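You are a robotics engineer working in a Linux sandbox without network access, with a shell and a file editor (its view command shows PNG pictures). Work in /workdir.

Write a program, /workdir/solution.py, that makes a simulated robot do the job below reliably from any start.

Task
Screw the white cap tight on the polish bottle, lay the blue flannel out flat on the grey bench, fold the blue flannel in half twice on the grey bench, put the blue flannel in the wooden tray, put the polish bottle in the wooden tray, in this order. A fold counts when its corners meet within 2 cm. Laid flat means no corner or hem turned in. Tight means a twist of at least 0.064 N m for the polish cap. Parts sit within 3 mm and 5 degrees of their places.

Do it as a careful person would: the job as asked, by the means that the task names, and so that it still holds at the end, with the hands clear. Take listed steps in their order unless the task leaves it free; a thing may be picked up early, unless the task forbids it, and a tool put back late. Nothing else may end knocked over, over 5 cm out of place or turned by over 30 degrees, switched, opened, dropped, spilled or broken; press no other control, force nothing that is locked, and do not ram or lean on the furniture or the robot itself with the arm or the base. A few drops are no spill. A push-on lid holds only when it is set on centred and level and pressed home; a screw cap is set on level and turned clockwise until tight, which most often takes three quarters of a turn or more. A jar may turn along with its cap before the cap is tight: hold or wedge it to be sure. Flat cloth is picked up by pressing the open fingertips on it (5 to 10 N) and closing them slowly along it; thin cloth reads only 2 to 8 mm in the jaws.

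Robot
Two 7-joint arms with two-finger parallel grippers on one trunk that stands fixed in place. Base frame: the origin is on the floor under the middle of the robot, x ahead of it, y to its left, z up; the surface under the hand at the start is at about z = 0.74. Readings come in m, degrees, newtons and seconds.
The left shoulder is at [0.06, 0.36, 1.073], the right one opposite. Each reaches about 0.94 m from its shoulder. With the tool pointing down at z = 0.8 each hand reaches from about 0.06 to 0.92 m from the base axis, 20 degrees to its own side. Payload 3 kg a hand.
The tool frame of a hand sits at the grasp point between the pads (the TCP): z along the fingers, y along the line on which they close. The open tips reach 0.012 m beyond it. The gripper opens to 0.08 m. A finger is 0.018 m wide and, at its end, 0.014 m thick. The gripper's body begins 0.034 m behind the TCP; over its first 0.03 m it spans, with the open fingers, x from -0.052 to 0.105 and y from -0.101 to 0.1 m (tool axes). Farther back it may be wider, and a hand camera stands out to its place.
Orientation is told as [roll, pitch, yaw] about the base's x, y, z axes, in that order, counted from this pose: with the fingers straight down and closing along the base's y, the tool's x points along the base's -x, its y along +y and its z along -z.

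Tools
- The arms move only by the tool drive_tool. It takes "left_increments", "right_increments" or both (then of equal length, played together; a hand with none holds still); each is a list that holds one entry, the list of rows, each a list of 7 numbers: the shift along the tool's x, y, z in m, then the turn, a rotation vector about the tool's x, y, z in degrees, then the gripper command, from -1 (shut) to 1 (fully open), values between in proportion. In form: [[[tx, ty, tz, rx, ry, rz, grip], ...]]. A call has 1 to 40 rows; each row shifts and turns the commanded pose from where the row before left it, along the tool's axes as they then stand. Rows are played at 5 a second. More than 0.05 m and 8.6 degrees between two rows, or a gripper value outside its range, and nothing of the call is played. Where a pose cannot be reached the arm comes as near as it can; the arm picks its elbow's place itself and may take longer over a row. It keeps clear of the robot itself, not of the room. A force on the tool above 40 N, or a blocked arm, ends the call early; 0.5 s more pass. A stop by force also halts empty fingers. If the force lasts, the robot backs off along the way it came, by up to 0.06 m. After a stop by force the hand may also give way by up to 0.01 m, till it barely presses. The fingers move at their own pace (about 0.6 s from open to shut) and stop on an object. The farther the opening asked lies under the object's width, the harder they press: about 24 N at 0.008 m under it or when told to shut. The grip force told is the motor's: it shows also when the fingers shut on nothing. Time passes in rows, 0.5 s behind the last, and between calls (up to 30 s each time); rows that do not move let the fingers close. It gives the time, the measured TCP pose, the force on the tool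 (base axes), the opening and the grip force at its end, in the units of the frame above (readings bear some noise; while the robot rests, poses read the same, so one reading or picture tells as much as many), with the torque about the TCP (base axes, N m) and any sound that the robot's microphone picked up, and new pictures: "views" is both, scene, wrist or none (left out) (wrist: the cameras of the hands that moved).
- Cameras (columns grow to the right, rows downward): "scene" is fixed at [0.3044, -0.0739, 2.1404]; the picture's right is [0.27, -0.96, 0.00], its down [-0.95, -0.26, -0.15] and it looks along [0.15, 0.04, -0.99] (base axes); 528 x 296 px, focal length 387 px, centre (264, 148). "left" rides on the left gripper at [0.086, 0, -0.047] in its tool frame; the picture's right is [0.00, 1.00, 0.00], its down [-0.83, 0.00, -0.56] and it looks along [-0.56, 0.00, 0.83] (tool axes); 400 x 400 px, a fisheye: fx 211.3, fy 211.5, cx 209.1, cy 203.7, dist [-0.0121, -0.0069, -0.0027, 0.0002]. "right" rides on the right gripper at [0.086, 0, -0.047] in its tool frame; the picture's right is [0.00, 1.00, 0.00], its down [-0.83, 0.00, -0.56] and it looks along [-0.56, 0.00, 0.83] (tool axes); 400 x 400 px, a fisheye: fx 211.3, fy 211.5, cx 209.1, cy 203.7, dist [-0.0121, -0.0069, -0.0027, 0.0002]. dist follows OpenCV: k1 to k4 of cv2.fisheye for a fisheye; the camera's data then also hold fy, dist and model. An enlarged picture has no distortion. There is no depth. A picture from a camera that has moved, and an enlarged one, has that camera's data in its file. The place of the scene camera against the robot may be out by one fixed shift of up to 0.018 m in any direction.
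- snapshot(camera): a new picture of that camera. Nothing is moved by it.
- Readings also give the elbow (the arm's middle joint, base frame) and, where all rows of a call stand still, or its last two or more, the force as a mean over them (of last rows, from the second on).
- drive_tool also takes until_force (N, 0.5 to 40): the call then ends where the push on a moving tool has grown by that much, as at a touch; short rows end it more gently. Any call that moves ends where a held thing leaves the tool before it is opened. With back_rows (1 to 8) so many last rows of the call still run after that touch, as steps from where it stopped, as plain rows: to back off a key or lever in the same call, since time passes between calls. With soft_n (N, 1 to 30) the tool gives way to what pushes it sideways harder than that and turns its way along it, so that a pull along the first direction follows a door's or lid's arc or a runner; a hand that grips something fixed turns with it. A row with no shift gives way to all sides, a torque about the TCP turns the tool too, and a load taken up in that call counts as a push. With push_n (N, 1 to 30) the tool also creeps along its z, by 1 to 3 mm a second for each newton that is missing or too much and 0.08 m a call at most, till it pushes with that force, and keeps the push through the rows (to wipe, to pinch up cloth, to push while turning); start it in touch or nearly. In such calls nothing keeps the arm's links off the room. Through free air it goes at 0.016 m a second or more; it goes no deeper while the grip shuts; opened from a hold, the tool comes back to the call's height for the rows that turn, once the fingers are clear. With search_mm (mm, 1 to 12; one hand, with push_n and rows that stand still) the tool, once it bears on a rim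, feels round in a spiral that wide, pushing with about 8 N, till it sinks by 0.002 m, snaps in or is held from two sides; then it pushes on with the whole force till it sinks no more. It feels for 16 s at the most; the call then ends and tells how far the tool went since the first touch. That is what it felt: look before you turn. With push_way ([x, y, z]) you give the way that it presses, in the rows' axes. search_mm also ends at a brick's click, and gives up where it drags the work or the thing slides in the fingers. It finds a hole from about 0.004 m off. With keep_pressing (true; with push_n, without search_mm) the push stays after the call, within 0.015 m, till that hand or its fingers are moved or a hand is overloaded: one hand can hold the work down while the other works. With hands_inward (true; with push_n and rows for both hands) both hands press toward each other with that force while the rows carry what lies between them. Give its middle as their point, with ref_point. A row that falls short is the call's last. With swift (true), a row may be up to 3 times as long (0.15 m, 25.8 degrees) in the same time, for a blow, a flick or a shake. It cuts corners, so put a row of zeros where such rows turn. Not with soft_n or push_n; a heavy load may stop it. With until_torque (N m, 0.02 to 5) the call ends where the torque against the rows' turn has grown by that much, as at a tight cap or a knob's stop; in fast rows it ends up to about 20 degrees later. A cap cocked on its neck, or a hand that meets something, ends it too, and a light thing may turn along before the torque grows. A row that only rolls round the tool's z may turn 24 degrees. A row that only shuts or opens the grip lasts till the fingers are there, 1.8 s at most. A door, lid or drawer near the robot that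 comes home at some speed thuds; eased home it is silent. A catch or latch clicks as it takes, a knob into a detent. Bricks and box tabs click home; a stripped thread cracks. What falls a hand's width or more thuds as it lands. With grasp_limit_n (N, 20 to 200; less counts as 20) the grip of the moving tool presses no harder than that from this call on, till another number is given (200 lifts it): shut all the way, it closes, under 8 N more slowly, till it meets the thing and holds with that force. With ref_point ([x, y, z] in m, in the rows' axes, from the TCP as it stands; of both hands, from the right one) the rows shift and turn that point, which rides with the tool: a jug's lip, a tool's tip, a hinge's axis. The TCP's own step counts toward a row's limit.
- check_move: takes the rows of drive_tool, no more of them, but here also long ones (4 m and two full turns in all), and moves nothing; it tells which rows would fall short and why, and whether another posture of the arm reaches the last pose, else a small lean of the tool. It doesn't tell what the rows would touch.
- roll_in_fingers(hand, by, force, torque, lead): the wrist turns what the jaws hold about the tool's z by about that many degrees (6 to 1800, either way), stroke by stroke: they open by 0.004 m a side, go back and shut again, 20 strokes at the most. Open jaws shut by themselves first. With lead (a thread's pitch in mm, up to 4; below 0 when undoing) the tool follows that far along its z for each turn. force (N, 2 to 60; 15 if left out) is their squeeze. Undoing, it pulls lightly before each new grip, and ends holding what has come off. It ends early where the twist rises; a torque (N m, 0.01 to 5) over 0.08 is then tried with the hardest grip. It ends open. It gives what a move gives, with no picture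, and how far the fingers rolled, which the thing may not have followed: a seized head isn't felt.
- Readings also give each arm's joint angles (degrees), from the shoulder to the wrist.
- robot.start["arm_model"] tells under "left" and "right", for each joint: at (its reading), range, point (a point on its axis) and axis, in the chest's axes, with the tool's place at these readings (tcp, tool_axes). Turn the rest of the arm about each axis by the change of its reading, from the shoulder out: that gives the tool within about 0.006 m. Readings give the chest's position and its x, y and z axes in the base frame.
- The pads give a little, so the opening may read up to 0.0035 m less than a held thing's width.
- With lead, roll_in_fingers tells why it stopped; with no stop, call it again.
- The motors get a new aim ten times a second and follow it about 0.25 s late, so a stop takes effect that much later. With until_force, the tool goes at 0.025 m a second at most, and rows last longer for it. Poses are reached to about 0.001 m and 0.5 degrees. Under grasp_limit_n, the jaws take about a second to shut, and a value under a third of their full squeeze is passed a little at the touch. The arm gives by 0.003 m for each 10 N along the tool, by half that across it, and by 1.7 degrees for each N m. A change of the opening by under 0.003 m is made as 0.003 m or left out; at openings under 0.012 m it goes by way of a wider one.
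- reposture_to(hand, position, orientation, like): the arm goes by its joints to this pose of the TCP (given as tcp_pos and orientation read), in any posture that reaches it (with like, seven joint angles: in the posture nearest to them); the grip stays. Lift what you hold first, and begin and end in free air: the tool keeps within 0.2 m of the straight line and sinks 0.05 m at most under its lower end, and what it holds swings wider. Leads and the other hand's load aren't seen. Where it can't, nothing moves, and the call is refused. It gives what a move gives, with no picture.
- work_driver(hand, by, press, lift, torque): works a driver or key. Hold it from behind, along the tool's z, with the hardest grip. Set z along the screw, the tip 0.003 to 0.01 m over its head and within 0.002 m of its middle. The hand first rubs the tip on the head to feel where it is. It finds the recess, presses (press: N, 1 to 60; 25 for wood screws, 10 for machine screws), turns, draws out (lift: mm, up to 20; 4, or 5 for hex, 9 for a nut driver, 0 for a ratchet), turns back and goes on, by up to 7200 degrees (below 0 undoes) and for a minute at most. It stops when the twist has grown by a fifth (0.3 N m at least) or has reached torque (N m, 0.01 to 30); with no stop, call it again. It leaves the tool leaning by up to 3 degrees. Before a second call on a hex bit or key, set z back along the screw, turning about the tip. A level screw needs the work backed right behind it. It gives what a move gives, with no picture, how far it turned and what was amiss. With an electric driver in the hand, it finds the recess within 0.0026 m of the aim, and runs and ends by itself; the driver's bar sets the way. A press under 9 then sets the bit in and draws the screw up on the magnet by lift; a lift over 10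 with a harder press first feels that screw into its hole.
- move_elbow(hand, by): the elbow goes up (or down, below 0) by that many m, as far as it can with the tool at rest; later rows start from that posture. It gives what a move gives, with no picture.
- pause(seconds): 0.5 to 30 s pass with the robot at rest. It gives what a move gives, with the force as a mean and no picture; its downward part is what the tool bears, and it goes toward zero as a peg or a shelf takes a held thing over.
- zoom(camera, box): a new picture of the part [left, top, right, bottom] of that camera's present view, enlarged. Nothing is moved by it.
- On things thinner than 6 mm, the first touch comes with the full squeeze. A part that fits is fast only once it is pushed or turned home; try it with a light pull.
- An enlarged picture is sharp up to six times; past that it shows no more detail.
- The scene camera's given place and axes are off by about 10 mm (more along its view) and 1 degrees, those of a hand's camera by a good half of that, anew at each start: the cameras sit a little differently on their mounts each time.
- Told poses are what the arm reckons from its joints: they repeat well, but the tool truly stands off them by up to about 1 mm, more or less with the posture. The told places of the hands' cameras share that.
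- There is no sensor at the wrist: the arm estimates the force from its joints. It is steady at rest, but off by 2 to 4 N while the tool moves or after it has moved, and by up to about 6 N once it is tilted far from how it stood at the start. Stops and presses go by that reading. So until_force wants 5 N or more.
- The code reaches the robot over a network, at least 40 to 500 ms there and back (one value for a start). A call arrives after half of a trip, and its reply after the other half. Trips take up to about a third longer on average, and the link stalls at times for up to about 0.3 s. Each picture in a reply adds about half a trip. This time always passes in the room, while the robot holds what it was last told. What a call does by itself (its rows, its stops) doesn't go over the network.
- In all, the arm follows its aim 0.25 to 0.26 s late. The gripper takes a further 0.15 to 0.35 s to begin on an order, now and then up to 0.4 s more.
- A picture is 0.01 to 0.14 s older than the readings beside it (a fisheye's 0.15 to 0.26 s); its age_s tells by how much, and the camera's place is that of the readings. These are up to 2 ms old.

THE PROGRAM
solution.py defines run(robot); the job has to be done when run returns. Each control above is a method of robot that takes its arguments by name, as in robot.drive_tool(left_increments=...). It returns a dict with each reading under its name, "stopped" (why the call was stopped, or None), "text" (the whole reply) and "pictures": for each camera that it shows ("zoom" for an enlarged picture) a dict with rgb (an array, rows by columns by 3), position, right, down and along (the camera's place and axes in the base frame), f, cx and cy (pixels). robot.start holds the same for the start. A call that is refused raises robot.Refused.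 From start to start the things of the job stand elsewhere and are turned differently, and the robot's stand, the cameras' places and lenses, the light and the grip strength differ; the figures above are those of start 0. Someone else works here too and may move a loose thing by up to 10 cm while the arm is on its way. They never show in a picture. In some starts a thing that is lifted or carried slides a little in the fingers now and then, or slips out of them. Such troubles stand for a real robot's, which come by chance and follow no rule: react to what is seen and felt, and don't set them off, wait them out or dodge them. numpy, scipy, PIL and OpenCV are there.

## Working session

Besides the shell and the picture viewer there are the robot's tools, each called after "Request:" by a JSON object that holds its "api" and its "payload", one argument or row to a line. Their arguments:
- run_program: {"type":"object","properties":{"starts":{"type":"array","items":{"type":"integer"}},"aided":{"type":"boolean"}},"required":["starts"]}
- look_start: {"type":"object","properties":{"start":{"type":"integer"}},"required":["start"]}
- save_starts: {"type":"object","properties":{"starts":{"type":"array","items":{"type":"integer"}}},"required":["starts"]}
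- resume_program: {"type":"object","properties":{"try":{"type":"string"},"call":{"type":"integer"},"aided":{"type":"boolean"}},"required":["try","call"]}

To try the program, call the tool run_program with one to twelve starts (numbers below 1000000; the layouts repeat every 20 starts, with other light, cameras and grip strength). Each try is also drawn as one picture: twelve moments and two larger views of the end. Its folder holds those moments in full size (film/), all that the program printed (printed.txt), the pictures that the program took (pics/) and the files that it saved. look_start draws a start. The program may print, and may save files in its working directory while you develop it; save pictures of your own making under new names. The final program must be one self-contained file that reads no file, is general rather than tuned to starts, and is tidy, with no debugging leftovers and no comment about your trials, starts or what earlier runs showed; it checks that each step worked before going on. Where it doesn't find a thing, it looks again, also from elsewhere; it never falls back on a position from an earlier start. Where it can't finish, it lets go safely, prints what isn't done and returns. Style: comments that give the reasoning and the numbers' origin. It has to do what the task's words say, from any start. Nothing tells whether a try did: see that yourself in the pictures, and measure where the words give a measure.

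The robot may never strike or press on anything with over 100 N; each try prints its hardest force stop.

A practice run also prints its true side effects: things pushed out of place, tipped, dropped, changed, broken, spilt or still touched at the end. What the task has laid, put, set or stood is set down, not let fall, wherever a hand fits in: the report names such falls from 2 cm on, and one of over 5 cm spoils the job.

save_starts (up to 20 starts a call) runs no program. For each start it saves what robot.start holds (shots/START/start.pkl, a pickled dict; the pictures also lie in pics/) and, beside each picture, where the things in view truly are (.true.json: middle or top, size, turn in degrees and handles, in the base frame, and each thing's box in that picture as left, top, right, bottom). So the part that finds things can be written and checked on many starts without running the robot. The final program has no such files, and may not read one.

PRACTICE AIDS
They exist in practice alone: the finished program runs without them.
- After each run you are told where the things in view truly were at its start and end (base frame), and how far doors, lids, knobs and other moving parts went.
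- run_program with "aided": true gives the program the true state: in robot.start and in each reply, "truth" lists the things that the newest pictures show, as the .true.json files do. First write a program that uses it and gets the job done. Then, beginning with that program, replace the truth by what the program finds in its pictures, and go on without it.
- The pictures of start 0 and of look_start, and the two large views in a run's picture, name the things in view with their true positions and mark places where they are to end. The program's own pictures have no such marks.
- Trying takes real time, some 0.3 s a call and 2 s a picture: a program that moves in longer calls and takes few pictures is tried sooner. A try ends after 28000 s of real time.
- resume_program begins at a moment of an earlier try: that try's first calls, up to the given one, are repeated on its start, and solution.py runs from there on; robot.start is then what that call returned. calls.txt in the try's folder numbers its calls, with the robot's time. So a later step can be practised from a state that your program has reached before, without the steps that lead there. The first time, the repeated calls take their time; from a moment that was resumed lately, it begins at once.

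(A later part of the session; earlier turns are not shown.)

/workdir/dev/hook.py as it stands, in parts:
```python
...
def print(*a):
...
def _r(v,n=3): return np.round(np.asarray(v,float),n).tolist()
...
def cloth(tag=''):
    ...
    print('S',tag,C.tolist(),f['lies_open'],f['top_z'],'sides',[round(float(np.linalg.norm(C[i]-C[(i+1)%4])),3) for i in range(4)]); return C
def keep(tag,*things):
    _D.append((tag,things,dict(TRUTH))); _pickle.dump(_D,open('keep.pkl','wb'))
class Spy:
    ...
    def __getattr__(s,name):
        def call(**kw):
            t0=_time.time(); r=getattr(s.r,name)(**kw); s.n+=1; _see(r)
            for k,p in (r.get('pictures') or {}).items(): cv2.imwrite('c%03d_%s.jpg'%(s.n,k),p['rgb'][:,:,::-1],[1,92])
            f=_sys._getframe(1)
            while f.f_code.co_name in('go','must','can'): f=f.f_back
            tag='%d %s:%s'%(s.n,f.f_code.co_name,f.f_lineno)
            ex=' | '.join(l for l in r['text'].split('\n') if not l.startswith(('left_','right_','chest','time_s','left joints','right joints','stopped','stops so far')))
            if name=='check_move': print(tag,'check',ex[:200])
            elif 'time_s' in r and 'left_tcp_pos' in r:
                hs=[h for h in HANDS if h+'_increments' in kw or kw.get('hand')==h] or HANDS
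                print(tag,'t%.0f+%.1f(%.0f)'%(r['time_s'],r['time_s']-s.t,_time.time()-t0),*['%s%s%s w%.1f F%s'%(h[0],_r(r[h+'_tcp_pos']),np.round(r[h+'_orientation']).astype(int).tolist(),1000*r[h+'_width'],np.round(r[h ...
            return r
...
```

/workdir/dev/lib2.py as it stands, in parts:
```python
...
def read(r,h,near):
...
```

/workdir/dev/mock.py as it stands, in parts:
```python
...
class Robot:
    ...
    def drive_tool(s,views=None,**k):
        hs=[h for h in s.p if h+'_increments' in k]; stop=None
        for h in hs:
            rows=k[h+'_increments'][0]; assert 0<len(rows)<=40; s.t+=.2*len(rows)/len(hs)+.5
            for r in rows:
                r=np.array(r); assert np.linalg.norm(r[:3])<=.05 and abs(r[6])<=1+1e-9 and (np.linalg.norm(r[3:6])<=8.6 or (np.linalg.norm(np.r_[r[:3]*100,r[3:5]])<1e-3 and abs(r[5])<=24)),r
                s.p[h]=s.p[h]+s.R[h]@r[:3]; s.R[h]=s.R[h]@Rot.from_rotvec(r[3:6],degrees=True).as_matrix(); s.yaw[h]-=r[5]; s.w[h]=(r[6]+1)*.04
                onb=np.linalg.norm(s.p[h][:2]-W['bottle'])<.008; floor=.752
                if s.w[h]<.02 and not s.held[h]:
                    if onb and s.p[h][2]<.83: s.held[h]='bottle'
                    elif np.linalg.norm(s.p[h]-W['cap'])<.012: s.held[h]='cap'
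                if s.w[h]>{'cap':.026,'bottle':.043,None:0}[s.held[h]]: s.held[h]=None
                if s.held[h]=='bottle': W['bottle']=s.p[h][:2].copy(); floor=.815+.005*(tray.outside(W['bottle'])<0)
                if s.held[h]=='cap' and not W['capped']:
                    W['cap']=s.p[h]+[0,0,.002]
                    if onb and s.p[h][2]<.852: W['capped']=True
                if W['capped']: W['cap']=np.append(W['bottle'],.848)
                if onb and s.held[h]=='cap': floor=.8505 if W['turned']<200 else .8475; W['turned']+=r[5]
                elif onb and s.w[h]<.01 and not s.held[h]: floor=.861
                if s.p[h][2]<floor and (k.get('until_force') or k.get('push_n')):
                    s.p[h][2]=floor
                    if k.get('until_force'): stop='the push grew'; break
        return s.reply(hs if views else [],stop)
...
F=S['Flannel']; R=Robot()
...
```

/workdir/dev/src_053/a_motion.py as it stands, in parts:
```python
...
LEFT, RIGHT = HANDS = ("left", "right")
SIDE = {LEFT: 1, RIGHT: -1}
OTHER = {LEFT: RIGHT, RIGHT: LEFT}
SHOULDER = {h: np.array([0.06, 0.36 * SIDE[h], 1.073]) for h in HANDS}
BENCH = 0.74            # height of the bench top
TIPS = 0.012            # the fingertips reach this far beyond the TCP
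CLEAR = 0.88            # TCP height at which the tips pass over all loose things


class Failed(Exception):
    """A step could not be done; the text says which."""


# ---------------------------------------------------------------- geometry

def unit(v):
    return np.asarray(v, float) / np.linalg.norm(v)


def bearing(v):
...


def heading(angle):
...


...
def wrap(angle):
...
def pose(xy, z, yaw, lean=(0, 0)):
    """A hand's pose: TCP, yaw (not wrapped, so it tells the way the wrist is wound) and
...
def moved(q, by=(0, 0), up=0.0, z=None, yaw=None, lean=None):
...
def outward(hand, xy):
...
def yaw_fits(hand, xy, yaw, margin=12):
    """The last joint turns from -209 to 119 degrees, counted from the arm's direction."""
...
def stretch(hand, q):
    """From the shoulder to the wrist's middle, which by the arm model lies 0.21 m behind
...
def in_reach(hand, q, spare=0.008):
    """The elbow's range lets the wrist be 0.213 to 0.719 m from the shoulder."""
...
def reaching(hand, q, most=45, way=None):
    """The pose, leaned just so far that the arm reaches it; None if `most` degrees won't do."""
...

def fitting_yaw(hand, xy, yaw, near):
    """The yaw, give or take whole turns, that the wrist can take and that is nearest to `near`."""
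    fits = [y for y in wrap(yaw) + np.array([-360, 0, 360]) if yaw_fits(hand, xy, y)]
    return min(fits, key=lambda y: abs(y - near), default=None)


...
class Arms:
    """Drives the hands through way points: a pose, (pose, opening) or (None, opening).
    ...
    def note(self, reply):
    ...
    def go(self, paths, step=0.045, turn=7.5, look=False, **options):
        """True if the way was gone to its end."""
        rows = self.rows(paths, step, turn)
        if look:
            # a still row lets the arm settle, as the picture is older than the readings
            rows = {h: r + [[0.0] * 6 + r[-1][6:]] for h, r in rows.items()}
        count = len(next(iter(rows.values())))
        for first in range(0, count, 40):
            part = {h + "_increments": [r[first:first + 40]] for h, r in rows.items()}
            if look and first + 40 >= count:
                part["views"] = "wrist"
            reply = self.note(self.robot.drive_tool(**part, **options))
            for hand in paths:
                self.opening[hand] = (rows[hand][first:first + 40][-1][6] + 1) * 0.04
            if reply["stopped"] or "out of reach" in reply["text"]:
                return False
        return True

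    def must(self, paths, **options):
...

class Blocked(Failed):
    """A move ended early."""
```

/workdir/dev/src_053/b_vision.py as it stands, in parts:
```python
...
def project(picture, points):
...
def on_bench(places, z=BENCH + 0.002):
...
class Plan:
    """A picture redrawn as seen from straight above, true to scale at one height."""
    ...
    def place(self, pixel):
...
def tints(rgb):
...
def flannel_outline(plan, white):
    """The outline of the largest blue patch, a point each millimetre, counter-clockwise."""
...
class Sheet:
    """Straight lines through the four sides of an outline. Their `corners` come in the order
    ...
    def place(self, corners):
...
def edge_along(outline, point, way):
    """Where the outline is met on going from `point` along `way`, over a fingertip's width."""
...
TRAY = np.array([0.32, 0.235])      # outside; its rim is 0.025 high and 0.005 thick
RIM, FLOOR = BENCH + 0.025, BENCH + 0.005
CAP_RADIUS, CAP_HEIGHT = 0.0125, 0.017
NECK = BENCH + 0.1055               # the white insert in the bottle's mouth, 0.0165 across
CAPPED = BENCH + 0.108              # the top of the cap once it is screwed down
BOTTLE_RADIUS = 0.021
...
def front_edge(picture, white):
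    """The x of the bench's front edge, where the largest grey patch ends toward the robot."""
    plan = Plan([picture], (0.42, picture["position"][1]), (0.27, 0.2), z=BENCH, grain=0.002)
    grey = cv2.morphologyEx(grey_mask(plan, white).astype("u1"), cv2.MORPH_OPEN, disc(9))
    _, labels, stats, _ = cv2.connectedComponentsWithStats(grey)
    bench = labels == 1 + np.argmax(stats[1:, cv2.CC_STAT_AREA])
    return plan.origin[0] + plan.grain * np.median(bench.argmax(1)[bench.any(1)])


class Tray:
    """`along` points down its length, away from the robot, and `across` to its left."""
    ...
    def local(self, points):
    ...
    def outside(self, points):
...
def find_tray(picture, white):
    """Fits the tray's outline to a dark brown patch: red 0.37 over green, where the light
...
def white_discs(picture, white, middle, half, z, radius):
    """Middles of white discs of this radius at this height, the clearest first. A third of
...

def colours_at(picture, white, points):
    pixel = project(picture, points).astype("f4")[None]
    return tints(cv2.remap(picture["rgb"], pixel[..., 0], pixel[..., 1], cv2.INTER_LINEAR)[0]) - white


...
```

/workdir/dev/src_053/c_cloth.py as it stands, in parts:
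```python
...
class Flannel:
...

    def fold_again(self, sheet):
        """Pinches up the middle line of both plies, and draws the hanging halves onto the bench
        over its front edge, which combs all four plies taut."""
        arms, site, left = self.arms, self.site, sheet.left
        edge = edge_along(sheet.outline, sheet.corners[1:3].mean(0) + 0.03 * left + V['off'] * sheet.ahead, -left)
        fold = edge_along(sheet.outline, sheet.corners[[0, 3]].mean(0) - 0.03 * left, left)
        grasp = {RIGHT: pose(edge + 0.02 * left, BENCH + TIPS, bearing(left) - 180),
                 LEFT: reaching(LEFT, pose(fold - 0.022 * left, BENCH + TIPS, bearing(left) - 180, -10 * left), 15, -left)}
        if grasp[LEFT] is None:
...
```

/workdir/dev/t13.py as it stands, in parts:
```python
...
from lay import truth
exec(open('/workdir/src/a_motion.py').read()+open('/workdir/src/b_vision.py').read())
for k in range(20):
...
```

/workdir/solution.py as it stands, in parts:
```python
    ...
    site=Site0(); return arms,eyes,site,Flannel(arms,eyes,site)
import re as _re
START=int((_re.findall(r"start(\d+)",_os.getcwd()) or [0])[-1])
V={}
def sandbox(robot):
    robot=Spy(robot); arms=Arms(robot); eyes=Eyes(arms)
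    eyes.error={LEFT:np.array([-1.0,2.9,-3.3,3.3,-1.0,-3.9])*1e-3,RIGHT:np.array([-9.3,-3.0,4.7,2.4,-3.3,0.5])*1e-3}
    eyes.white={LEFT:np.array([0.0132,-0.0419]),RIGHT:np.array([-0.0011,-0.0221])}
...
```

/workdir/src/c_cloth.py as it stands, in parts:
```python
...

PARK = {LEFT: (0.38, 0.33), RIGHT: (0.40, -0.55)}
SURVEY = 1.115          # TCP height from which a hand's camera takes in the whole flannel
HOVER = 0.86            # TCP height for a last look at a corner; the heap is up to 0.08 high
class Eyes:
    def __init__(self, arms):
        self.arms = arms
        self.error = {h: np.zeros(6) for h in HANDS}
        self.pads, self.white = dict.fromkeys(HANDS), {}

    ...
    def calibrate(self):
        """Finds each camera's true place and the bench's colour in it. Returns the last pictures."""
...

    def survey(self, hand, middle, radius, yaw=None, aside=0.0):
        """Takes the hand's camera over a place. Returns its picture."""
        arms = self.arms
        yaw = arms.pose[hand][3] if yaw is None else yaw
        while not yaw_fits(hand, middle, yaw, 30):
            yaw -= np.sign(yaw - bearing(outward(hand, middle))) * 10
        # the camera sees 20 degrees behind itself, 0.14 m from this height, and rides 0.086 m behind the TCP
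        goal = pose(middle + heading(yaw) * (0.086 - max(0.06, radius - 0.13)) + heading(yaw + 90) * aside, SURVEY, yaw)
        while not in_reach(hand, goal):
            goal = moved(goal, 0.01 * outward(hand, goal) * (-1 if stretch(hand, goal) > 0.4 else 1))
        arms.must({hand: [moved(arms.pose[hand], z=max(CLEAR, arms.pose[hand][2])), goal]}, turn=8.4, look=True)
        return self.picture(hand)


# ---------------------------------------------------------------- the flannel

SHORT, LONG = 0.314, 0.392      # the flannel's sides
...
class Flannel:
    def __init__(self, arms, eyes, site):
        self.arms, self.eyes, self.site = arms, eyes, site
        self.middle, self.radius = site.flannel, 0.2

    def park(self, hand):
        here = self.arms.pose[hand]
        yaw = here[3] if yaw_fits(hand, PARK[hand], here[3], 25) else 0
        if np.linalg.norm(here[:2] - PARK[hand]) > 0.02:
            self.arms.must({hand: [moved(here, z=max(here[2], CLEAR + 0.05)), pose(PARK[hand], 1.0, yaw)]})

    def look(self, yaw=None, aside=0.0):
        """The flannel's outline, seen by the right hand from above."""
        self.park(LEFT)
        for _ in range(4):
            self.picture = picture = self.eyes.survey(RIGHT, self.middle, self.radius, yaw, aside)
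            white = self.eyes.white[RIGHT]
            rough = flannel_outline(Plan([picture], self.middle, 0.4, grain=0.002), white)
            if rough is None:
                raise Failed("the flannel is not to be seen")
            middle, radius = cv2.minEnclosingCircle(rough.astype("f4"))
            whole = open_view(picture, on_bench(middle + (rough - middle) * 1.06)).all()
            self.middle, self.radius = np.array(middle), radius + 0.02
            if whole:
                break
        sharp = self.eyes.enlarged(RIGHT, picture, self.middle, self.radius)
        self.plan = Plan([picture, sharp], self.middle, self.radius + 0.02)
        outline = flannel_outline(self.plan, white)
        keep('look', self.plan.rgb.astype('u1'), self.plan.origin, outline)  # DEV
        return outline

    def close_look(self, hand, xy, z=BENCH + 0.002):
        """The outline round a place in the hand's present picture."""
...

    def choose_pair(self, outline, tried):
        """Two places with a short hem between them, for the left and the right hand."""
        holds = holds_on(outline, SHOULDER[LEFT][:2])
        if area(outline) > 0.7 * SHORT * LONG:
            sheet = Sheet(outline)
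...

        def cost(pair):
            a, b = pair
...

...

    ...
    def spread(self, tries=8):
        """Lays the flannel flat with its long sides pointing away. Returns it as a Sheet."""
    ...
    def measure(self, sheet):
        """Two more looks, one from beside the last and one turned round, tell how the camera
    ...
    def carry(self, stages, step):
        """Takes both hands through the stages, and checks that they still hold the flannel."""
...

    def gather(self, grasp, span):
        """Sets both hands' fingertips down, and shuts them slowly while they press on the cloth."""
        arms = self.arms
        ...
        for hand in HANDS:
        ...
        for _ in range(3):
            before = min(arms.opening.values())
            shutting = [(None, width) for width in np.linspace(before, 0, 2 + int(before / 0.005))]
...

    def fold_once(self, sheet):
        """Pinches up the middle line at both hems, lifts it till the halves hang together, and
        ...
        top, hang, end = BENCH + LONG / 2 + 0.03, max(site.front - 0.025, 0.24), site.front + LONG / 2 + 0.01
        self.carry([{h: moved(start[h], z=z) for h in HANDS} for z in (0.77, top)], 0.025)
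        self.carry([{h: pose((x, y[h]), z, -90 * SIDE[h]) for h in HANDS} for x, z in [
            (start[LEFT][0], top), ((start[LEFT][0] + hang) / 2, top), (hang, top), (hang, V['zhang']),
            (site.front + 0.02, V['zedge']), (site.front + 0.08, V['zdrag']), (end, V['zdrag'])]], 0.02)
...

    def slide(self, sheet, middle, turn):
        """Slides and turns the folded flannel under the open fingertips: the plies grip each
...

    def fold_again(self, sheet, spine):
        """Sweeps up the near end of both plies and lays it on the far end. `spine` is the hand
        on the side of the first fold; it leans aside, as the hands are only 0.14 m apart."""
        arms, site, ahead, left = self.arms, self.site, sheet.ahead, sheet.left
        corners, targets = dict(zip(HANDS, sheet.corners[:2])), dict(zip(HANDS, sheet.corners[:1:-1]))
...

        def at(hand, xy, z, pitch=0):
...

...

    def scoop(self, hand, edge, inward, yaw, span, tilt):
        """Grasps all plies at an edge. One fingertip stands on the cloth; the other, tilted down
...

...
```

```bash
cd /workdir; python3 - <<'E'
s=open('src/a_motion.py').read()
s=s.replace("""CLEAR = 0.88            # TCP height at which the tips pass over all loose things
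""","""CLEAR = 0.88            # TCP height at which the tips pass over all loose things
PARK = {LEFT: (0.38, 0.42), RIGHT: (0.40, -0.55)}       # where a hand is out of the other's way
""")
s=s.replace('''class Failed(Exception):
    """A step could not be done; the text says which."""
''','''class Failed(Exception):
    """A step could not be done; the text says which."""


class Blocked(Failed):
    """A move ended early."""
''')
s=s[:s.rindex("\n\nclass Blocked")]+'''
    def park(self, hand):
        here = self.pose[hand]
        yaw = here[3] if yaw_fits(hand, PARK[hand], here[3], 25) else 0
        if np.linalg.norm(here[:2] - PARK[hand]) > 0.02:
            self.must({hand: [moved(here, z=max(here[2], CLEAR + 0.05)), pose(PARK[hand], 1.0, yaw)]}, turn=8.4)
'''
s=s.replace('''def fitting_yaw(''','''def handier(*places):
    """The hand with the most reach to spare at these places on the bench."""
    return max(HANDS, key=lambda h: min(0.253 - abs(stretch(h, pose(xy, 0.8, 0)) - 0.466) for xy in places))


def fitting_yaw(''')
s=s.replace("""            reply = self.note(self.robot.drive_tool(**part, **options))
""","""            try:
                reply = self.note(self.robot.drive_tool(**part, **options))
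            except self.robot.Refused as refusal:
                raise Blocked(f"a move was refused: {refusal}")
""")
open('src/a_motion.py','w').write(s)

s=open('src/b_vision.py').read()
a=s.index("def colours_at")
s=s[:a]+'''def colours_round(picture, xy, radius, z):
    ring = on_bench(xy + radius * heading(np.arange(0, 360, 15)).T, z)
    pixel = project(picture, ring).astype("f4")[None]
    return cv2.remap(picture["rgb"], pixel[..., 0], pixel[..., 1], cv2.INTER_LINEAR)[0]


def find_bottles(picture, white, middle, half, capped):
    """The bottle is a white top over an amber shoulder, 1.0 redder than blue; the tray has 0.6."""
    z, radius = (CAPPED, CAP_RADIUS) if capped else (NECK, 0.0082)
    for xy in white_discs(picture, white, middle, half, z, radius):
        tint = tints(colours_round(picture, xy, 0.017, BENCH + 0.075)) - white
        if np.mean((tint[:, 0] - tint[:, 1] > 0.72) & (tint[:, 1] < -0.25)) > 0.5:
            yield xy


def find_caps(picture, white, middle, half):
    """White discs with bare bench round them; the cap is at least 1.5 times as bright as that."""
    for xy in white_discs(picture, white, middle, half, BENCH + CAP_HEIGHT, CAP_RADIUS):
        top, beside, round_it = (colours_round(picture, xy, radius, z) for radius, z in (
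            (0.005, BENCH + CAP_HEIGHT), (0.017, BENCH + CAP_HEIGHT), (0.03, BENCH)))
        bare = [np.mean(np.abs(tints(rgb) - white).max(1) < 0.12) for rgb in (beside, round_it)]
        if bare[0] > 0.6 and bare[1] > 0.4 and np.median(top.mean(1)) > 1.4 * np.median(round_it.mean(1)):
            yield xy
'''
s=s.replace('''    """The x of the bench's front edge, where the largest grey patch ends toward the robot."""''',
'''    """The x of the bench's front edge, where the largest grey patch ends toward the robot.
    About 0.007 m of that patch is the slab's front face."""''')
s=s.replace("return plan.origin[0] + plan.grain * np.median(","return 0.007 + plan.origin[0] + plan.grain * np.median(")
open('src/b_vision.py','w').write(s)

s=open('src/c_cloth.py').read()
s=s.replace("PARK = {LEFT: (0.38, 0.33), RIGHT: (0.40, -0.55)}\n","")
a=s.index("    def park(self"); b=s.index("    def look(self")
s=s[:a]+s[b:]
s=s.replace("        self.park(LEFT)\n        for _ in range(4):","        for _ in range(4):").replace("self.park(","self.arms.park(")
a=s.index("    def survey(self"); b=s.index("# ---------------------------------------------------------------- the flannel\n")
eyes=s[:a]+'''    def survey(self, hand, middle, radius, yaw=None, aside=0.0, height=SURVEY):
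        """Takes the hand's camera over a place. Returns its picture."""
        arms = self.arms
        arms.park(OTHER[hand])
        yaw = arms.pose[hand][3] if yaw is None else yaw
        while not yaw_fits(hand, middle, yaw, 30):
            yaw -= np.sign(yaw - bearing(outward(hand, middle))) * 10
        # the camera rides 0.086 m behind the TCP and sees 20 degrees behind itself
        behind = max(0.06, radius - 0.35 * (height - BENCH))
        goal = pose(middle + heading(yaw) * (0.086 - behind) + heading(yaw + 90) * aside, height, yaw)
        goal[0] = max(goal[0], 0.32)        # clear of the trunk
        while not in_reach(hand, goal):
            goal = moved(goal, 0.01 * outward(hand, goal) * (-1 if stretch(hand, goal) > 0.4 else 1))
        arms.must({hand: [moved(arms.pose[hand], z=max(CLEAR, arms.pose[hand][2])), goal]}, turn=8.4, look=True)
        return self.picture(hand)


class Site:
    """The bench's `front` edge and the tray. The flannel is worked on to the right of y = `left`."""

    def __init__(self, eyes):
        self.eyes = eyes
        self.pictures = eyes.calibrate()
        self.front = np.mean([front_edge(self.pictures[h], eyes.white[h]) for h in HANDS])
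        trays = [find_tray(self.pictures[h], eyes.white[h]) for h in HANDS]
        self.tray = next(filter(None, trays), Tray((self.front + 0.3, 0), 0))
        self.look_at_tray()

    def look_at_tray(self):
        for shift in ((0, 0), (-0.05, 0.15), (-0.05, -0.15), (0, 0.3)):
            middle = self.tray.middle + shift
            hand = handier(middle)
            tray = find_tray(self.eyes.survey(hand, middle, 0.2, 0), self.eyes.white[hand])
            if tray:
                self.tray, self.left = tray, tray.right - 0.02
                return
        raise Failed("the tray is not to be seen")


'''
open('src/c_eyes.py','w').write(eyes.rstrip()+'\n')
s='\n\n'+s[b:]
s=s.replace("self.middle, self.radius = site.flannel, 0.2","self.middle, self.radius = np.array([site.front + 0.23, site.left - 0.2]), 0.2")
a=s.index("    def scoop(self")
s=s[:a]+'''    def turn_for_second_fold(self, sheet):
        """Turns the strip so that the end where its lower ply stands out is the near one.
        Returns it with the hand on the side of its fold."""
        site = self.site
        middle = np.array([max(site.front + 0.015, 0.345) + SHORT / 2, site.left - 0.015 - LONG / 4])
        self.slide(sheet, middle, wrap(90 * SIDE[self.spine] - bearing(sheet.ahead)))

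    def measures(self, sheet, *sides):
        """Whether the sheet is a clean rectangle with these sides."""
        off = np.sort([sheet.length, sheet.width]) - np.sort(sides)
        return np.all((-0.016 < off) & (off < 0.014)) and sheet.gaps.max() < 0.02 and sheet.dent < 0.015

    def attempt(self, step, sheet, before, after):
        """Does a step, and again while it has left the flannel as it was. Returns the new Sheet."""
        for _ in range(3):
            try:
                step(sheet)
            except Failed as trouble:
                print('# trouble', trouble)  # DEV
                self.let_go()
            sheet = Sheet(self.look())
            cloth(step.__name__)  # DEV
            print('# sheet', _r([sheet.length, sheet.width, sheet.dent]), _r(sheet.gaps), _r(sheet.corners))  # DEV
            if self.measures(sheet, *after):
                return sheet
            if not self.measures(sheet, *before):
                break
        raise Failed("a fold of the flannel has not come out even")

    def fold(self, sheet):
        """Folds the flat flannel twice. Returns it as a Sheet."""
        self.measure(sheet)
        corners = sheet.corners
        self.spine = LEFT if (corners[0] + corners[3] - corners[1] - corners[2]) @ sheet.ahead > 0 else RIGHT
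        print('# skew', unit(corners[0] + corners[3] - corners[1] - corners[2]) @ sheet.ahead)  # DEV
        flat, once, twice = (LONG, SHORT), (LONG / 2, SHORT), (LONG / 2, SHORT / 2)
        sheet = self.attempt(self.fold_once, sheet, flat, once)
        sheet = self.attempt(self.turn_for_second_fold, sheet, once, once)
        return self.attempt(self.fold_again, sheet, once, twice)

    # ------------------------------------------------------------ into the tray

    def into_tray(self, sheet):
        """Draws the folded flannel over the tray's rim by its last fold, into the tray's near end."""
        arms, site = self.arms, self.site
        site.look_at_tray()
        tray, room = site.tray, TRAY / 2 - 0.005
        along = -(room[0] - LONG / 4 - 0.018)
        self.slide(sheet, tray.at(along, -TRAY[1] / 2 - 0.045 - SHORT / 4), wrap(bearing(tray.across) - bearing(-sheet.ahead)))
        sheet = Sheet(self.look())
        cloth('slid')  # DEV
        span, left = V['tspan'], sheet.left
        edge = edge_along(sheet.outline, sheet.middle, left)
        end = tray.at(along, room[1] - 0.025 - span)
        hand = RIGHT if in_reach(RIGHT, pose(edge, BENCH + TIPS, 0)) and reaching(RIGHT, pose(end, 0.77, 0), 12) is not None else LEFT
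        arms.park(OTHER[hand])
        # One fingertip stands on the cloth; the other, tilted down onto the bench, sweeps the fold up.
        above = pose(edge - (span / 2 - 0.006) * left, 0.82, bearing(sheet.ahead), -5 * left)
        arms.must({hand: [(moved(above, z=0.93), span), above]}, turn=8.4, look=True)
        seen = edge_along(self.close_look(hand, edge, BENCH + 0.008), sheet.middle, left)
        print('# transfer', hand, _r(seen - edge))  # DEV
        self.gather({hand: moved(above, seen - edge, z=BENCH + TIPS + 0.003)}, span)
        arms.must({hand: [moved(arms.pose[hand], up=0.02, lean=(0, 0))]}, look=True)
        cloth('scoop')  # DEV
        here, end = arms.pose[hand], pose(end, 0.77, bearing(tray.along))
        way = (end - here)[:2]
        arms.must({hand: [moved(here, 0.08 * way, z=0.812), moved(end, -0.55 * way, z=0.812),
                          moved(end, -0.3 * way, z=0.785), end]}, step=0.012, look=True)
        cloth('down')  # DEV
        # The rear finger stays put as the jaws open, so that the fold tips forward.
        arms.must({hand: [(moved(end, tray.across * 0.02 * k), 0.036 * k) for k in (0.25, 0.5, 0.75, 1)] + [None] * 2
                   + [moved(end, tray.across * 0.02, z=CLEAR)]}, step=0.02)
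        self.middle, self.radius = tray.at(along, 0), 0.15
        outline = flannel_outline(Plan([self.eyes.survey(hand, self.middle, self.radius, 0)], self.middle, 0.3, FLOOR + 0.005),
                                  self.eyes.white[hand])
        cloth('tray')  # DEV
        print('# outside', tray.outside(outline).max())  # DEV
        return outline
'''
s=s.replace("def fold_again(self, sheet, spine):","def fold_again(self, sheet):").replace("arms, site, ahead, left = self.arms, self.site, sheet.ahead, sheet.left","arms, spine, ahead, left = self.arms, self.spine, sheet.ahead, sheet.left")
s=s.replace('''        """Sets both hands' fingertips down,''','''        """Sets the hands' fingertips down,''')
a=s.index("    def gather(self"); b=s.index("    def fold_once(self")
s=s[:a]+s[a:b].replace("in HANDS","in grasp").replace("min(arms.opening.values())","min(arms.opening[h] for h in grasp)")+s[b:]
s=s.replace("""        self.carry([{h: moved(start[h], z=z) for h in HANDS} for z in (0.77, top)], 0.025)
        self.carry([{h: pose((x, y[h]), z, -90 * SIDE[h]) for h in HANDS} for x, z in [
""","""        self.carry([{h: moved(start[h], z=0.775) for h in HANDS}], 0.025)
        self.carry([{h: moved(start[h], z=top) for h in HANDS}]
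                   + [{h: pose((x, y[h]), z, -90 * SIDE[h]) for h in HANDS} for x, z in [
""")
open('src/d_cloth.py','w').write(s)
import os; os.remove('src/c_cloth.py')
E
cat > src/e_bottle.py <<'E'


# ---------------------------------------------------------------- the bottle

CAP_GRIP = BENCH + 0.015        # TCP height for taking the cap: the tips stay 0.003 m off the bench
SEATED = NECK + 0.005           # TCP height when the cap so held sits on the thread; it screws down 0.005 m
BODY_GRIP = BENCH + 0.079       # TCP height for the bottle: the pads under its shoulder, the palm over its cap
EYE = 0.045                     # TCP over the cap and over the neck for a last look: the same, so errors cancel


class Bottle:
    def __init__(self, arms, eyes, site, flannel):
        self.arms, self.eyes, self.site, self.flannel = arms, eyes, site, flannel
        self.xy = self.cap = None
        self.capped = False
        for hand, picture in site.pictures.items():
            middle = (site.front + 0.14, site.tray.middle[1])
            self.xy = self.xy if self.xy is not None else self.bottle_in(picture, eyes.white[hand], middle, 0.33)
            self.cap = self.cap if self.cap is not None else self.cap_in(picture, eyes.white[hand], middle, 0.33)

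    def bottle_in(self, picture, white, middle, half):
        return next(find_bottles(picture, white, middle, half, self.capped), None)

    def cap_in(self, picture, white, middle, half):
        return next((xy for xy in find_caps(picture, white, middle, half) if xy[0] > self.site.front), None)

    def search(self, finder, guess):
        """Looks from above where a thing was last, and then all along the bench's front."""
        site = self.site
        places = [np.array([site.front + 0.12, site.tray.middle[1] + y]) for y in (0, -0.2, 0.2, -0.35)]
        if guess is not None:
            places = [guess] + sorted(places, key=lambda xy: np.linalg.norm(xy - guess))
        for xy in places:
            hand = handier(xy)
            picture = self.eyes.survey(hand, xy, 0.12, 0, height=1.04)
            found = finder(picture, self.eyes.white[hand], xy, 0.2)
            keep('search', picture, self.eyes.white[hand], xy, found)  # DEV
            if found is not None:
                return found
        return None

    def home_in(self, hand, finder, q):
        """Brings the hand to pose q and then over the thing that it sees there, which may have
        been moved meanwhile. Returns the thing's place, or None."""
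        arms = self.arms
        for _ in range(3):
            if q[2] < CLEAR:
                arms.must({hand: [moved(arms.pose[hand], z=max(CLEAR, arms.pose[hand][2])), moved(q, z=CLEAR)]}, turn=8.4)
                arms.must({hand: [q]}, until_force=8, look=True)
            else:
                arms.must({hand: [q]}, turn=8.4, look=True)
            picture, white = self.eyes.picture(hand), self.eyes.white[hand]
            xy = finder(picture, white, q[:2], 0.06)
            keep('home', picture, white, q, xy)  # DEV
            if xy is None or np.linalg.norm(xy - q[:2]) < 0.012:
                return xy
            q = moved(q, xy - q[:2])
        return None

    def locate(self):
        self.xy = self.search(self.bottle_in, self.xy)
        if self.xy is None:
            raise Failed("the bottle is not to be seen")

    def release(self, hand, opening):
        """Takes the load off, since the arm would spring down by as much as it gives, and opens."""
        arms = self.arms
        push = max(0, arms.reply[hand + "_contact_force"][2])
        arms.go({hand: [moved(arms.pose[hand], up=0.0003 * push), None]})
        arms.go({hand: [(None, opening)]})

    def take_cap(self):
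        """Returns the hand that holds it."""
        arms = self.arms
        if self.xy is None:
            self.locate()
        for _ in range(3):
            if self.cap is None:
                self.cap = self.search(self.cap_in, self.xy)
            if self.cap is not None:
                break
            self.flannel.push_aside()
        else:
            raise Failed("the cap is not to be seen")
        guess, hand = self.cap, handier(self.cap, self.xy)
        arms.park(OTHER[hand])
        # near the bottle, the camera is turned away from it and the fingers stand to either side
        yaw = bearing(outward(hand, guess))
        if np.linalg.norm(self.xy - guess) < 0.16:
            yaws = (fitting_yaw(hand, guess, bearing(self.xy - guess) + off, yaw) for off in (0, 30, -30))
            yaw = next(y for y in yaws if y is not None)
        arms.must({hand: [(None, 0.046)]})
        self.cap = None
        xy = self.home_in(hand, self.cap_in, pose(guess, BENCH + CAP_HEIGHT + EYE, yaw))
        if xy is None:
            self.cap = self.search(self.cap_in, guess)
            raise Failed("the cap is not where it was")
        arms.must({hand: [pose(xy, 0.78, yaw)]})
        arms.must({hand: [pose(xy, CAP_GRIP, yaw)]}, step=0.005, until_force=6)
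        arms.must({hand: [(None, 0.0)]})
        self.check_width(hand, 2 * CAP_RADIUS)
        arms.must({hand: [pose(xy, NECK + EYE, yaw)]}, step=0.03)
        return hand

    def check_width(self, hand, width):
        if not -0.0035 < self.arms.width[hand] - width < 0.002:
            raise Failed("the jaws do not hold what they should")

    def wound_back(self, hand):
        """The yaw from which the wrist can turn 290 degrees clockwise."""
        return bearing(outward(hand, self.xy)) + 150 - 45 * SIDE[hand]

    def set_cap(self, hand):
        arms = self.arms
        for _ in range(3):
            yaw, here = self.wound_back(hand), arms.pose[hand]
            arms.must({hand: [moved(here, yaw=yaw if yaw_fits(hand, here, yaw) else yaw - 60)]}, turn=20)
            xy = self.home_in(hand, self.bottle_in, pose(self.xy, NECK + EYE, yaw))
            if xy is not None:
                break
            self.locate()
            arms.park(OTHER[hand])
        else:
            raise Failed("the bottle's neck is not to be seen")
        self.xy = xy
        self.check_width(hand, 2 * CAP_RADIUS)
        arms.must({hand: [pose(xy, SEATED + 0.025, yaw), pose(xy, SEATED + 0.014, yaw)]}, step=0.01)
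        arms.go({hand: [pose(xy, SEATED - 0.005, yaw)]}, step=0.002, until_force=5)
        things('set')  # DEV
        if arms.pose[hand][2] > SEATED + 0.003:
            arms.go({hand: [None] * 3}, push_n=10, search_mm=3)
            things('searched')  # DEV

    def turn_cap(self, hand, strokes):
        """Turns the cap clockwise while pressing the bottle onto the bench. Once the cap is at its
        stop the bottle turns along, against a friction of 26 N x 0.3 x 0.014 m = 0.11 N m at the least."""
        arms, yaw = self.arms, self.wound_back(hand)
        for push, angle in strokes:
            if arms.opening[hand] > 0:
                arms.must({hand: [moved(arms.pose[hand], yaw=yaw)]}, turn=20)
                arms.must({hand: [pose(self.xy, SEATED - 0.003, yaw), (None, 0.0)]})
            self.check_width(hand, 2 * CAP_RADIUS)
            here = arms.pose[hand]
            arms.go({hand: [None] * int(push / 4) + [moved(here, yaw=here[3] - angle)]},
                    turn=min(20, angle / 8), push_n=push)
            things('turned')  # DEV
            self.xy = arms.pose[hand][:2]
            self.release(hand, 0.04)

    def cap_height(self, hand):
        """Feels how far the top stands over that of a cap that is screwed down."""
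        arms = self.arms
        q = pose(self.xy, CAPPED + TIPS + 0.015, arms.pose[hand][3])
        arms.must({hand: [q, (None, 0.0)]})
        arms.go({hand: [moved(q, up=-0.025)]}, step=0.002, until_force=5)
        height = arms.pose[hand][2] - TIPS - CAPPED
        print('# cap height', height)  # DEV
        arms.must({hand: [q, (None, 0.04)]})
        return height

    def let_go(self):
        """Sets down what a hand still holds, and lifts both hands clear."""
        arms = self.arms
        for hand in HANDS:
            if arms.opening[hand] < 0.002 and arms.width[hand] > 0.01:
                arms.go({hand: [moved(arms.pose[hand], z=CAP_GRIP)]}, until_force=5)
                arms.go({hand: [(None, min(0.08, arms.width[hand] + 0.02))]})
            arms.go({hand: [moved(arms.pose[hand], z=max(arms.pose[hand][2], CLEAR + 0.02))]})

    def close(self):
        """Screws the cap on: it takes a turn and a half to its stop."""
        for _ in range(6):
            try:
                hand = self.take_cap()
                self.set_cap(hand)
                self.turn_cap(hand, [(12, 290), (12, 270)])
                for _ in range(3):
                    self.turn_cap(hand, [(20, 150), (26, 45)])
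                    if -0.002 < self.cap_height(hand) < 0.003:
                        self.capped = True
                        return
            except Failed as trouble:
                print('# trouble', trouble); things('trouble')  # DEV
                self.let_go()
        raise Failed("the cap is not screwed on")

    def move(self, spot, floor):
        """Stands the capped bottle on a spot."""
        arms = self.arms
        for _ in range(5):
            try:
                hand = handier(self.xy, spot)
                arms.park(OTHER[hand])
                # it is taken with the lean that the far end of its way needs, so that it stays upright
                far = max(self.xy, spot, key=lambda xy: np.linalg.norm(xy - SHOULDER[hand][:2]))
                q = pose(far, BODY_GRIP, bearing(outward(hand, far)))
                q = reaching(hand, q, 25)
                if q is None:
                    raise Failed("the bottle's place is out of reach")
                arms.must({hand: [(moved(arms.pose[hand], z=max(arms.pose[hand][2], CLEAR)), 0.07)]})
                xy = self.home_in(hand, self.bottle_in, moved(q, self.xy - far, z=CAPPED + EYE))
                if xy is None:
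                    raise Failed("the bottle is not where it was")
                self.xy, start, end = xy, moved(q, xy - far), moved(q, spot - far, up=floor - BENCH)
                arms.must({hand: [moved(start, z=CAPPED + 0.025)]})
                arms.must({hand: [start]}, until_force=6)
                arms.must({hand: [(None, 0.0)]})
                self.check_width(hand, 2 * BOTTLE_RADIUS)
                over = BODY_GRIP + RIM - BENCH + 0.017
                arms.must({hand: [moved(start, z=over), moved(end, z=over), moved(end, up=0.02)]}, step=0.02)
                self.xy = spot
                arms.go({hand: [moved(end, up=-0.008)]}, step=0.003, until_force=5)
                self.release(hand, 0.07)
                arms.must({hand: [moved(arms.pose[hand], z=CAPPED + EYE)]}, look=True)
                things('moved')  # DEV
                seen = self.bottle_in(self.eyes.picture(hand), self.eyes.white[hand], spot, 0.06)
                if seen is not None and np.linalg.norm(seen - spot) < 0.015:
                    return
            except Failed as trouble:
                print('# trouble', trouble); things('trouble')  # DEV
                self.let_go()
            self.locate()
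        raise Failed("the bottle could not be moved")

    def stand_aside(self):
        """The left gripper needs 0.19 m beside the flannel. The strip before the tray has room."""
        site, tray = self.site, self.site.tray
        if self.xy[1] < site.left + 0.19:
            near = tray.at(-TRAY[0] / 2, 0.085)
            self.move(np.array([(site.front + near[0]) / 2, max(near[1], site.left + 0.22)]), BENCH)

    def into_tray(self, outline):
        """Stands it between the flannel, whose outline is given, and the tray's far end."""
        self.site.look_at_tray()
        tray = self.site.tray
        last = TRAY[0] / 2 - 0.005 - BOTTLE_RADIUS
        first = min(last, tray.local(outline)[:, 0].max() + BOTTLE_RADIUS)
        self.move(tray.at(min(first + 0.025, (first + last) / 2), 0.05), FLOOR)
E
cat > src/f_job.py <<'E'


# ---------------------------------------------------------------- the job

def run(robot):
    arms = Arms(robot)
    eyes = Eyes(arms)
    undone = ["screw the cap on", "lay the flannel flat", "fold the flannel twice",
              "put the flannel in the tray", "put the bottle in the tray"]
    try:
        site = Site(eyes)
        print('cal', {h: _r(1000 * e, 1) for h, e in eyes.error.items()}, eyes.white, 'site', site.front, site.left, _r(site.tray.middle), bearing(site.tray.along))  # DEV
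        flannel = Flannel(arms, eyes, site)
        bottle = Bottle(arms, eyes, site, flannel)
        bottle.close()
        undone.pop(0)
        bottle.stand_aside()
        sheet = flannel.spread()
        undone.pop(0)
        sheet = flannel.fold(sheet)
        undone.pop(0)
        outline = flannel.into_tray(sheet)
        undone.pop(0)
        bottle.into_tray(outline)
        undone.pop(0)
    except Failed as trouble:
        print("FAILED", trouble)
    for hand in HANDS:
        arms.go({hand: [(moved(arms.pose[hand], z=max(arms.pose[hand][2], 0.95)), 0.08)]})
    if undone:
        print("Not done:", "; ".join(undone))
E
python3 - <<'E'
s=open('/workdir/src/d_cloth.py').read()
s=s.replace('''    def choose_pair(self''','''    def push_aside(self):
        """Slides the heap away from the tray, to lay bare what its edge covers."""
        sheet = Sheet(self.look())
        self.slide(sheet, np.array([sheet.middle[0], max(sheet.middle[1] - 0.08, self.site.left - 0.32)]), 0)

    def choose_pair(self''')
open('/workdir/src/d_cloth.py','w').write(s)
s=open('/workdir/dev/hook.py').read()
s=s.replace("def keep(tag","""def things(tag):
    c,b=TRUTH.get('polish cap'),TRUTH.get('polish bottle')
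    if c and b: print('T',tag,'cap',c['centre'],c['tilt'],'bot',b['centre'],b['tilt'],'rel',(c['yaw']-b['yaw'])%360)
def keep(tag""")
s=s.replace("in('go','must','can')","in('go','must','can','note')")
s+='''import re as _re
START=int((_re.findall(r"start(\\d+)",_os.getcwd()) or [0])[-1])
def RUN(): return int(_re.findall(r"(\\d+)_start",_os.getcwd())[-1]) if '_start' in _os.getcwd() else int(_os.environ.get('N',48))
V=dict(zhang=0.82,zedge=0.78,zdrag=0.765,span=0.044,over=-0.005,tilt=3,inset=0.024,sinset=0.022,slean=14,clean=0,zrel=0.775,inward=0.003,short=0.005,pitch=0,wipe=0.763,tspan=0.034)
_run=run
'''
open('/workdir/dev/hook.py','w').write(s)
E
cat > dev/box.py <<'E'
def sandbox(robot,log):
    """log: the 'cal' line (and the '# mount' error) of the try that is resumed"""
    robot=Spy(robot); arms=Arms(robot); eyes=Eyes(arms)
    eyes.error={LEFT:np.array(log[0])*1e-3,RIGHT:np.array(log[1])*1e-3}; eyes.white={LEFT:np.array(log[2]),RIGHT:np.array(log[3])}
    s=Site.__new__(Site); s.eyes=eyes; s.pictures={}; s.front=log[4]; s.tray=Tray(log[5],log[6]); s.left=s.tray.right-0.02
    return arms,eyes,s,Flannel(arms,eyes,s)
L290=([-1.0,2.9,-3.3,3.3,-1.0,-3.9],[-9.3,-3.0,4.7,2.4,-3.3,0.5],[0.0132,-0.0419],[-0.0011,-0.0221],0.26,(0.544,-0.04),-3)
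def report(F,tag):
    sheet=Sheet(F.look()); cloth(tag); print('# sheet', _r([sheet.length, sheet.width, sheet.dent]), _r(sheet.gaps), _r(sheet.corners)); return sheet
E
cat > dev/exp.py <<'E'
def run(robot): _run(Spy(robot))
E
cp dev/exp.py dev/exp_full.py
cat > dev/mk.sh <<'E'
cd /workdir; cat src/*.py dev/hook.py dev/box.py dev/exp.py > solution.py; python3 -c "import ast;ast.parse(open('solution.py').read())"
python3 dev/names.py solution.py
E
sed -i "s/after('into_tray',.*/after('gather',lambda f,g,s:W.update(cloth=rect(tray.at(-.04,0),S['bearing'](tray.along),.196,.157)) if len(g)==1 else None)/" dev/mock.py
sh dev/mk.sh; for s in 0 1 ; do python3 dev/mock.py $s FAILED Not '# trouble' '# cap' '# tra' '# out' 2>&1 | tail -12; done
```

```text
0 t=570
# cap height -0.009999999999999898
# cap height -0.009999999999999898
# cap height -0.009999999999999898
# trouble the cap is not to be seen
# trouble the cap is not to be seen
# trouble the cap is not to be seen
# trouble the cap is not to be seen
# trouble the cap is not to be seen
FAILED the cap is not screwed on
Not done: screw the cap on; lay the flannel flat; fold the flannel twice; put the flannel in the tray; put the bottle in the tray
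1 t=580
# cap height -0.009999999999999898
# cap height -0.009999999999999898
# cap height -0.010000000000000009
# trouble the cap is not to be seen
# trouble the cap is not to be seen
# trouble the cap is not to be seen
# trouble the cap is not to be seen
# trouble the cap is not to be seen
FAILED the cap is not screwed on
Not done: screw the cap on; lay the flannel flat; fold the flannel twice; put the flannel in the tray; put the bottle in the tray
```

```bash
cd /workdir; python3 - <<'E'
s=open('src/e_bottle.py').read()
a=s.index("    def close(self)"); b=s.index("    def move(self")
s=s[:a]+'''    def close(self):
        """Screws the cap on: it takes a turn and a half to its stop."""
        arms = self.arms
        for _ in range(8):
            try:
                if self.capped:
                    hand = handier(self.xy)
                    arms.park(OTHER[hand])
                    arms.must({hand: [(None, 0.04)]})
                    xy = self.home_in(hand, self.bottle_in, pose(self.xy, CAPPED + EYE, self.wound_back(hand)))
                    if xy is None:
                        self.capped = False
                        continue
                    self.xy = xy
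                else:
                    hand = self.take_cap()
                    self.set_cap(hand)
                    self.capped = True
                self.turn_cap(hand, [(12, 290), (12, 270), (20, 150), (26, 45)])
                if -0.002 < self.cap_height(hand) < 0.003:
                    return
            except Failed as trouble:
                print('# trouble', trouble); things('trouble')  # DEV
                self.let_go()
        raise Failed("the cap is not screwed on")

'''+s[b:]
open('src/e_bottle.py','w').write(s)
s=open('dev/mock.py').read()
s=s.replace("s.yaw[h]-=r[5]; s.w[h]=(r[6]+1)*.04","s.yaw[h]-=r[5]; w0=s.w[h]; s.w[h]=(r[6]+1)*.04").replace("if s.w[h]<.02 and not s.held[h]:","if s.w[h]<.02<w0 and not s.held[h]:").replace("floor=.815+.005","floor=.819+.005")
open('dev/mock.py','w').write(s)
E
sh dev/mk.sh; for s in 0 1 2 3 4 5 6 7 9 10 11 12 13 14 15 17 18 19; do python3 dev/mock.py $s FAILED Not '# trouble' '# tra' 2>&1 | tail -8 | tr '\n' ';' | cut -c1-400; echo; done
```

```text
0 t=350;# transfer right [-0.0, -0.0];

1 t=356;# transfer right [0.0, -0.0];

2 t=370;# transfer right [-0.0, -0.0];

3 t=338;# transfer right [0.0, -0.0];

4 t=346;# transfer right [0.0, -0.001];

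5 t=334;# transfer right [0.0, -0.001];

6 t=373;# transfer right [0.0, -0.0];

7 t=380;# transfer right [0.0, -0.0];

9 t=338;# transfer right [-0.0, -0.001];

10 t=363;# transfer right [-0.0, -0.0];

11 t=369;# transfer left [0.0, -0.0];

12 t=380;# transfer right [0.0, -0.001];

13 t=338;# transfer right [0.0, -0.0];

14 t=352;# transfer right [0.0, -0.0];

15 t=353;# transfer right [-0.0, -0.0];

17 t=338;# transfer right [-0.0, -0.0];

18 t=351;# transfer right [-0.0, -0.0];

19 t=370;# transfer right [-0.0, -0.0];
```

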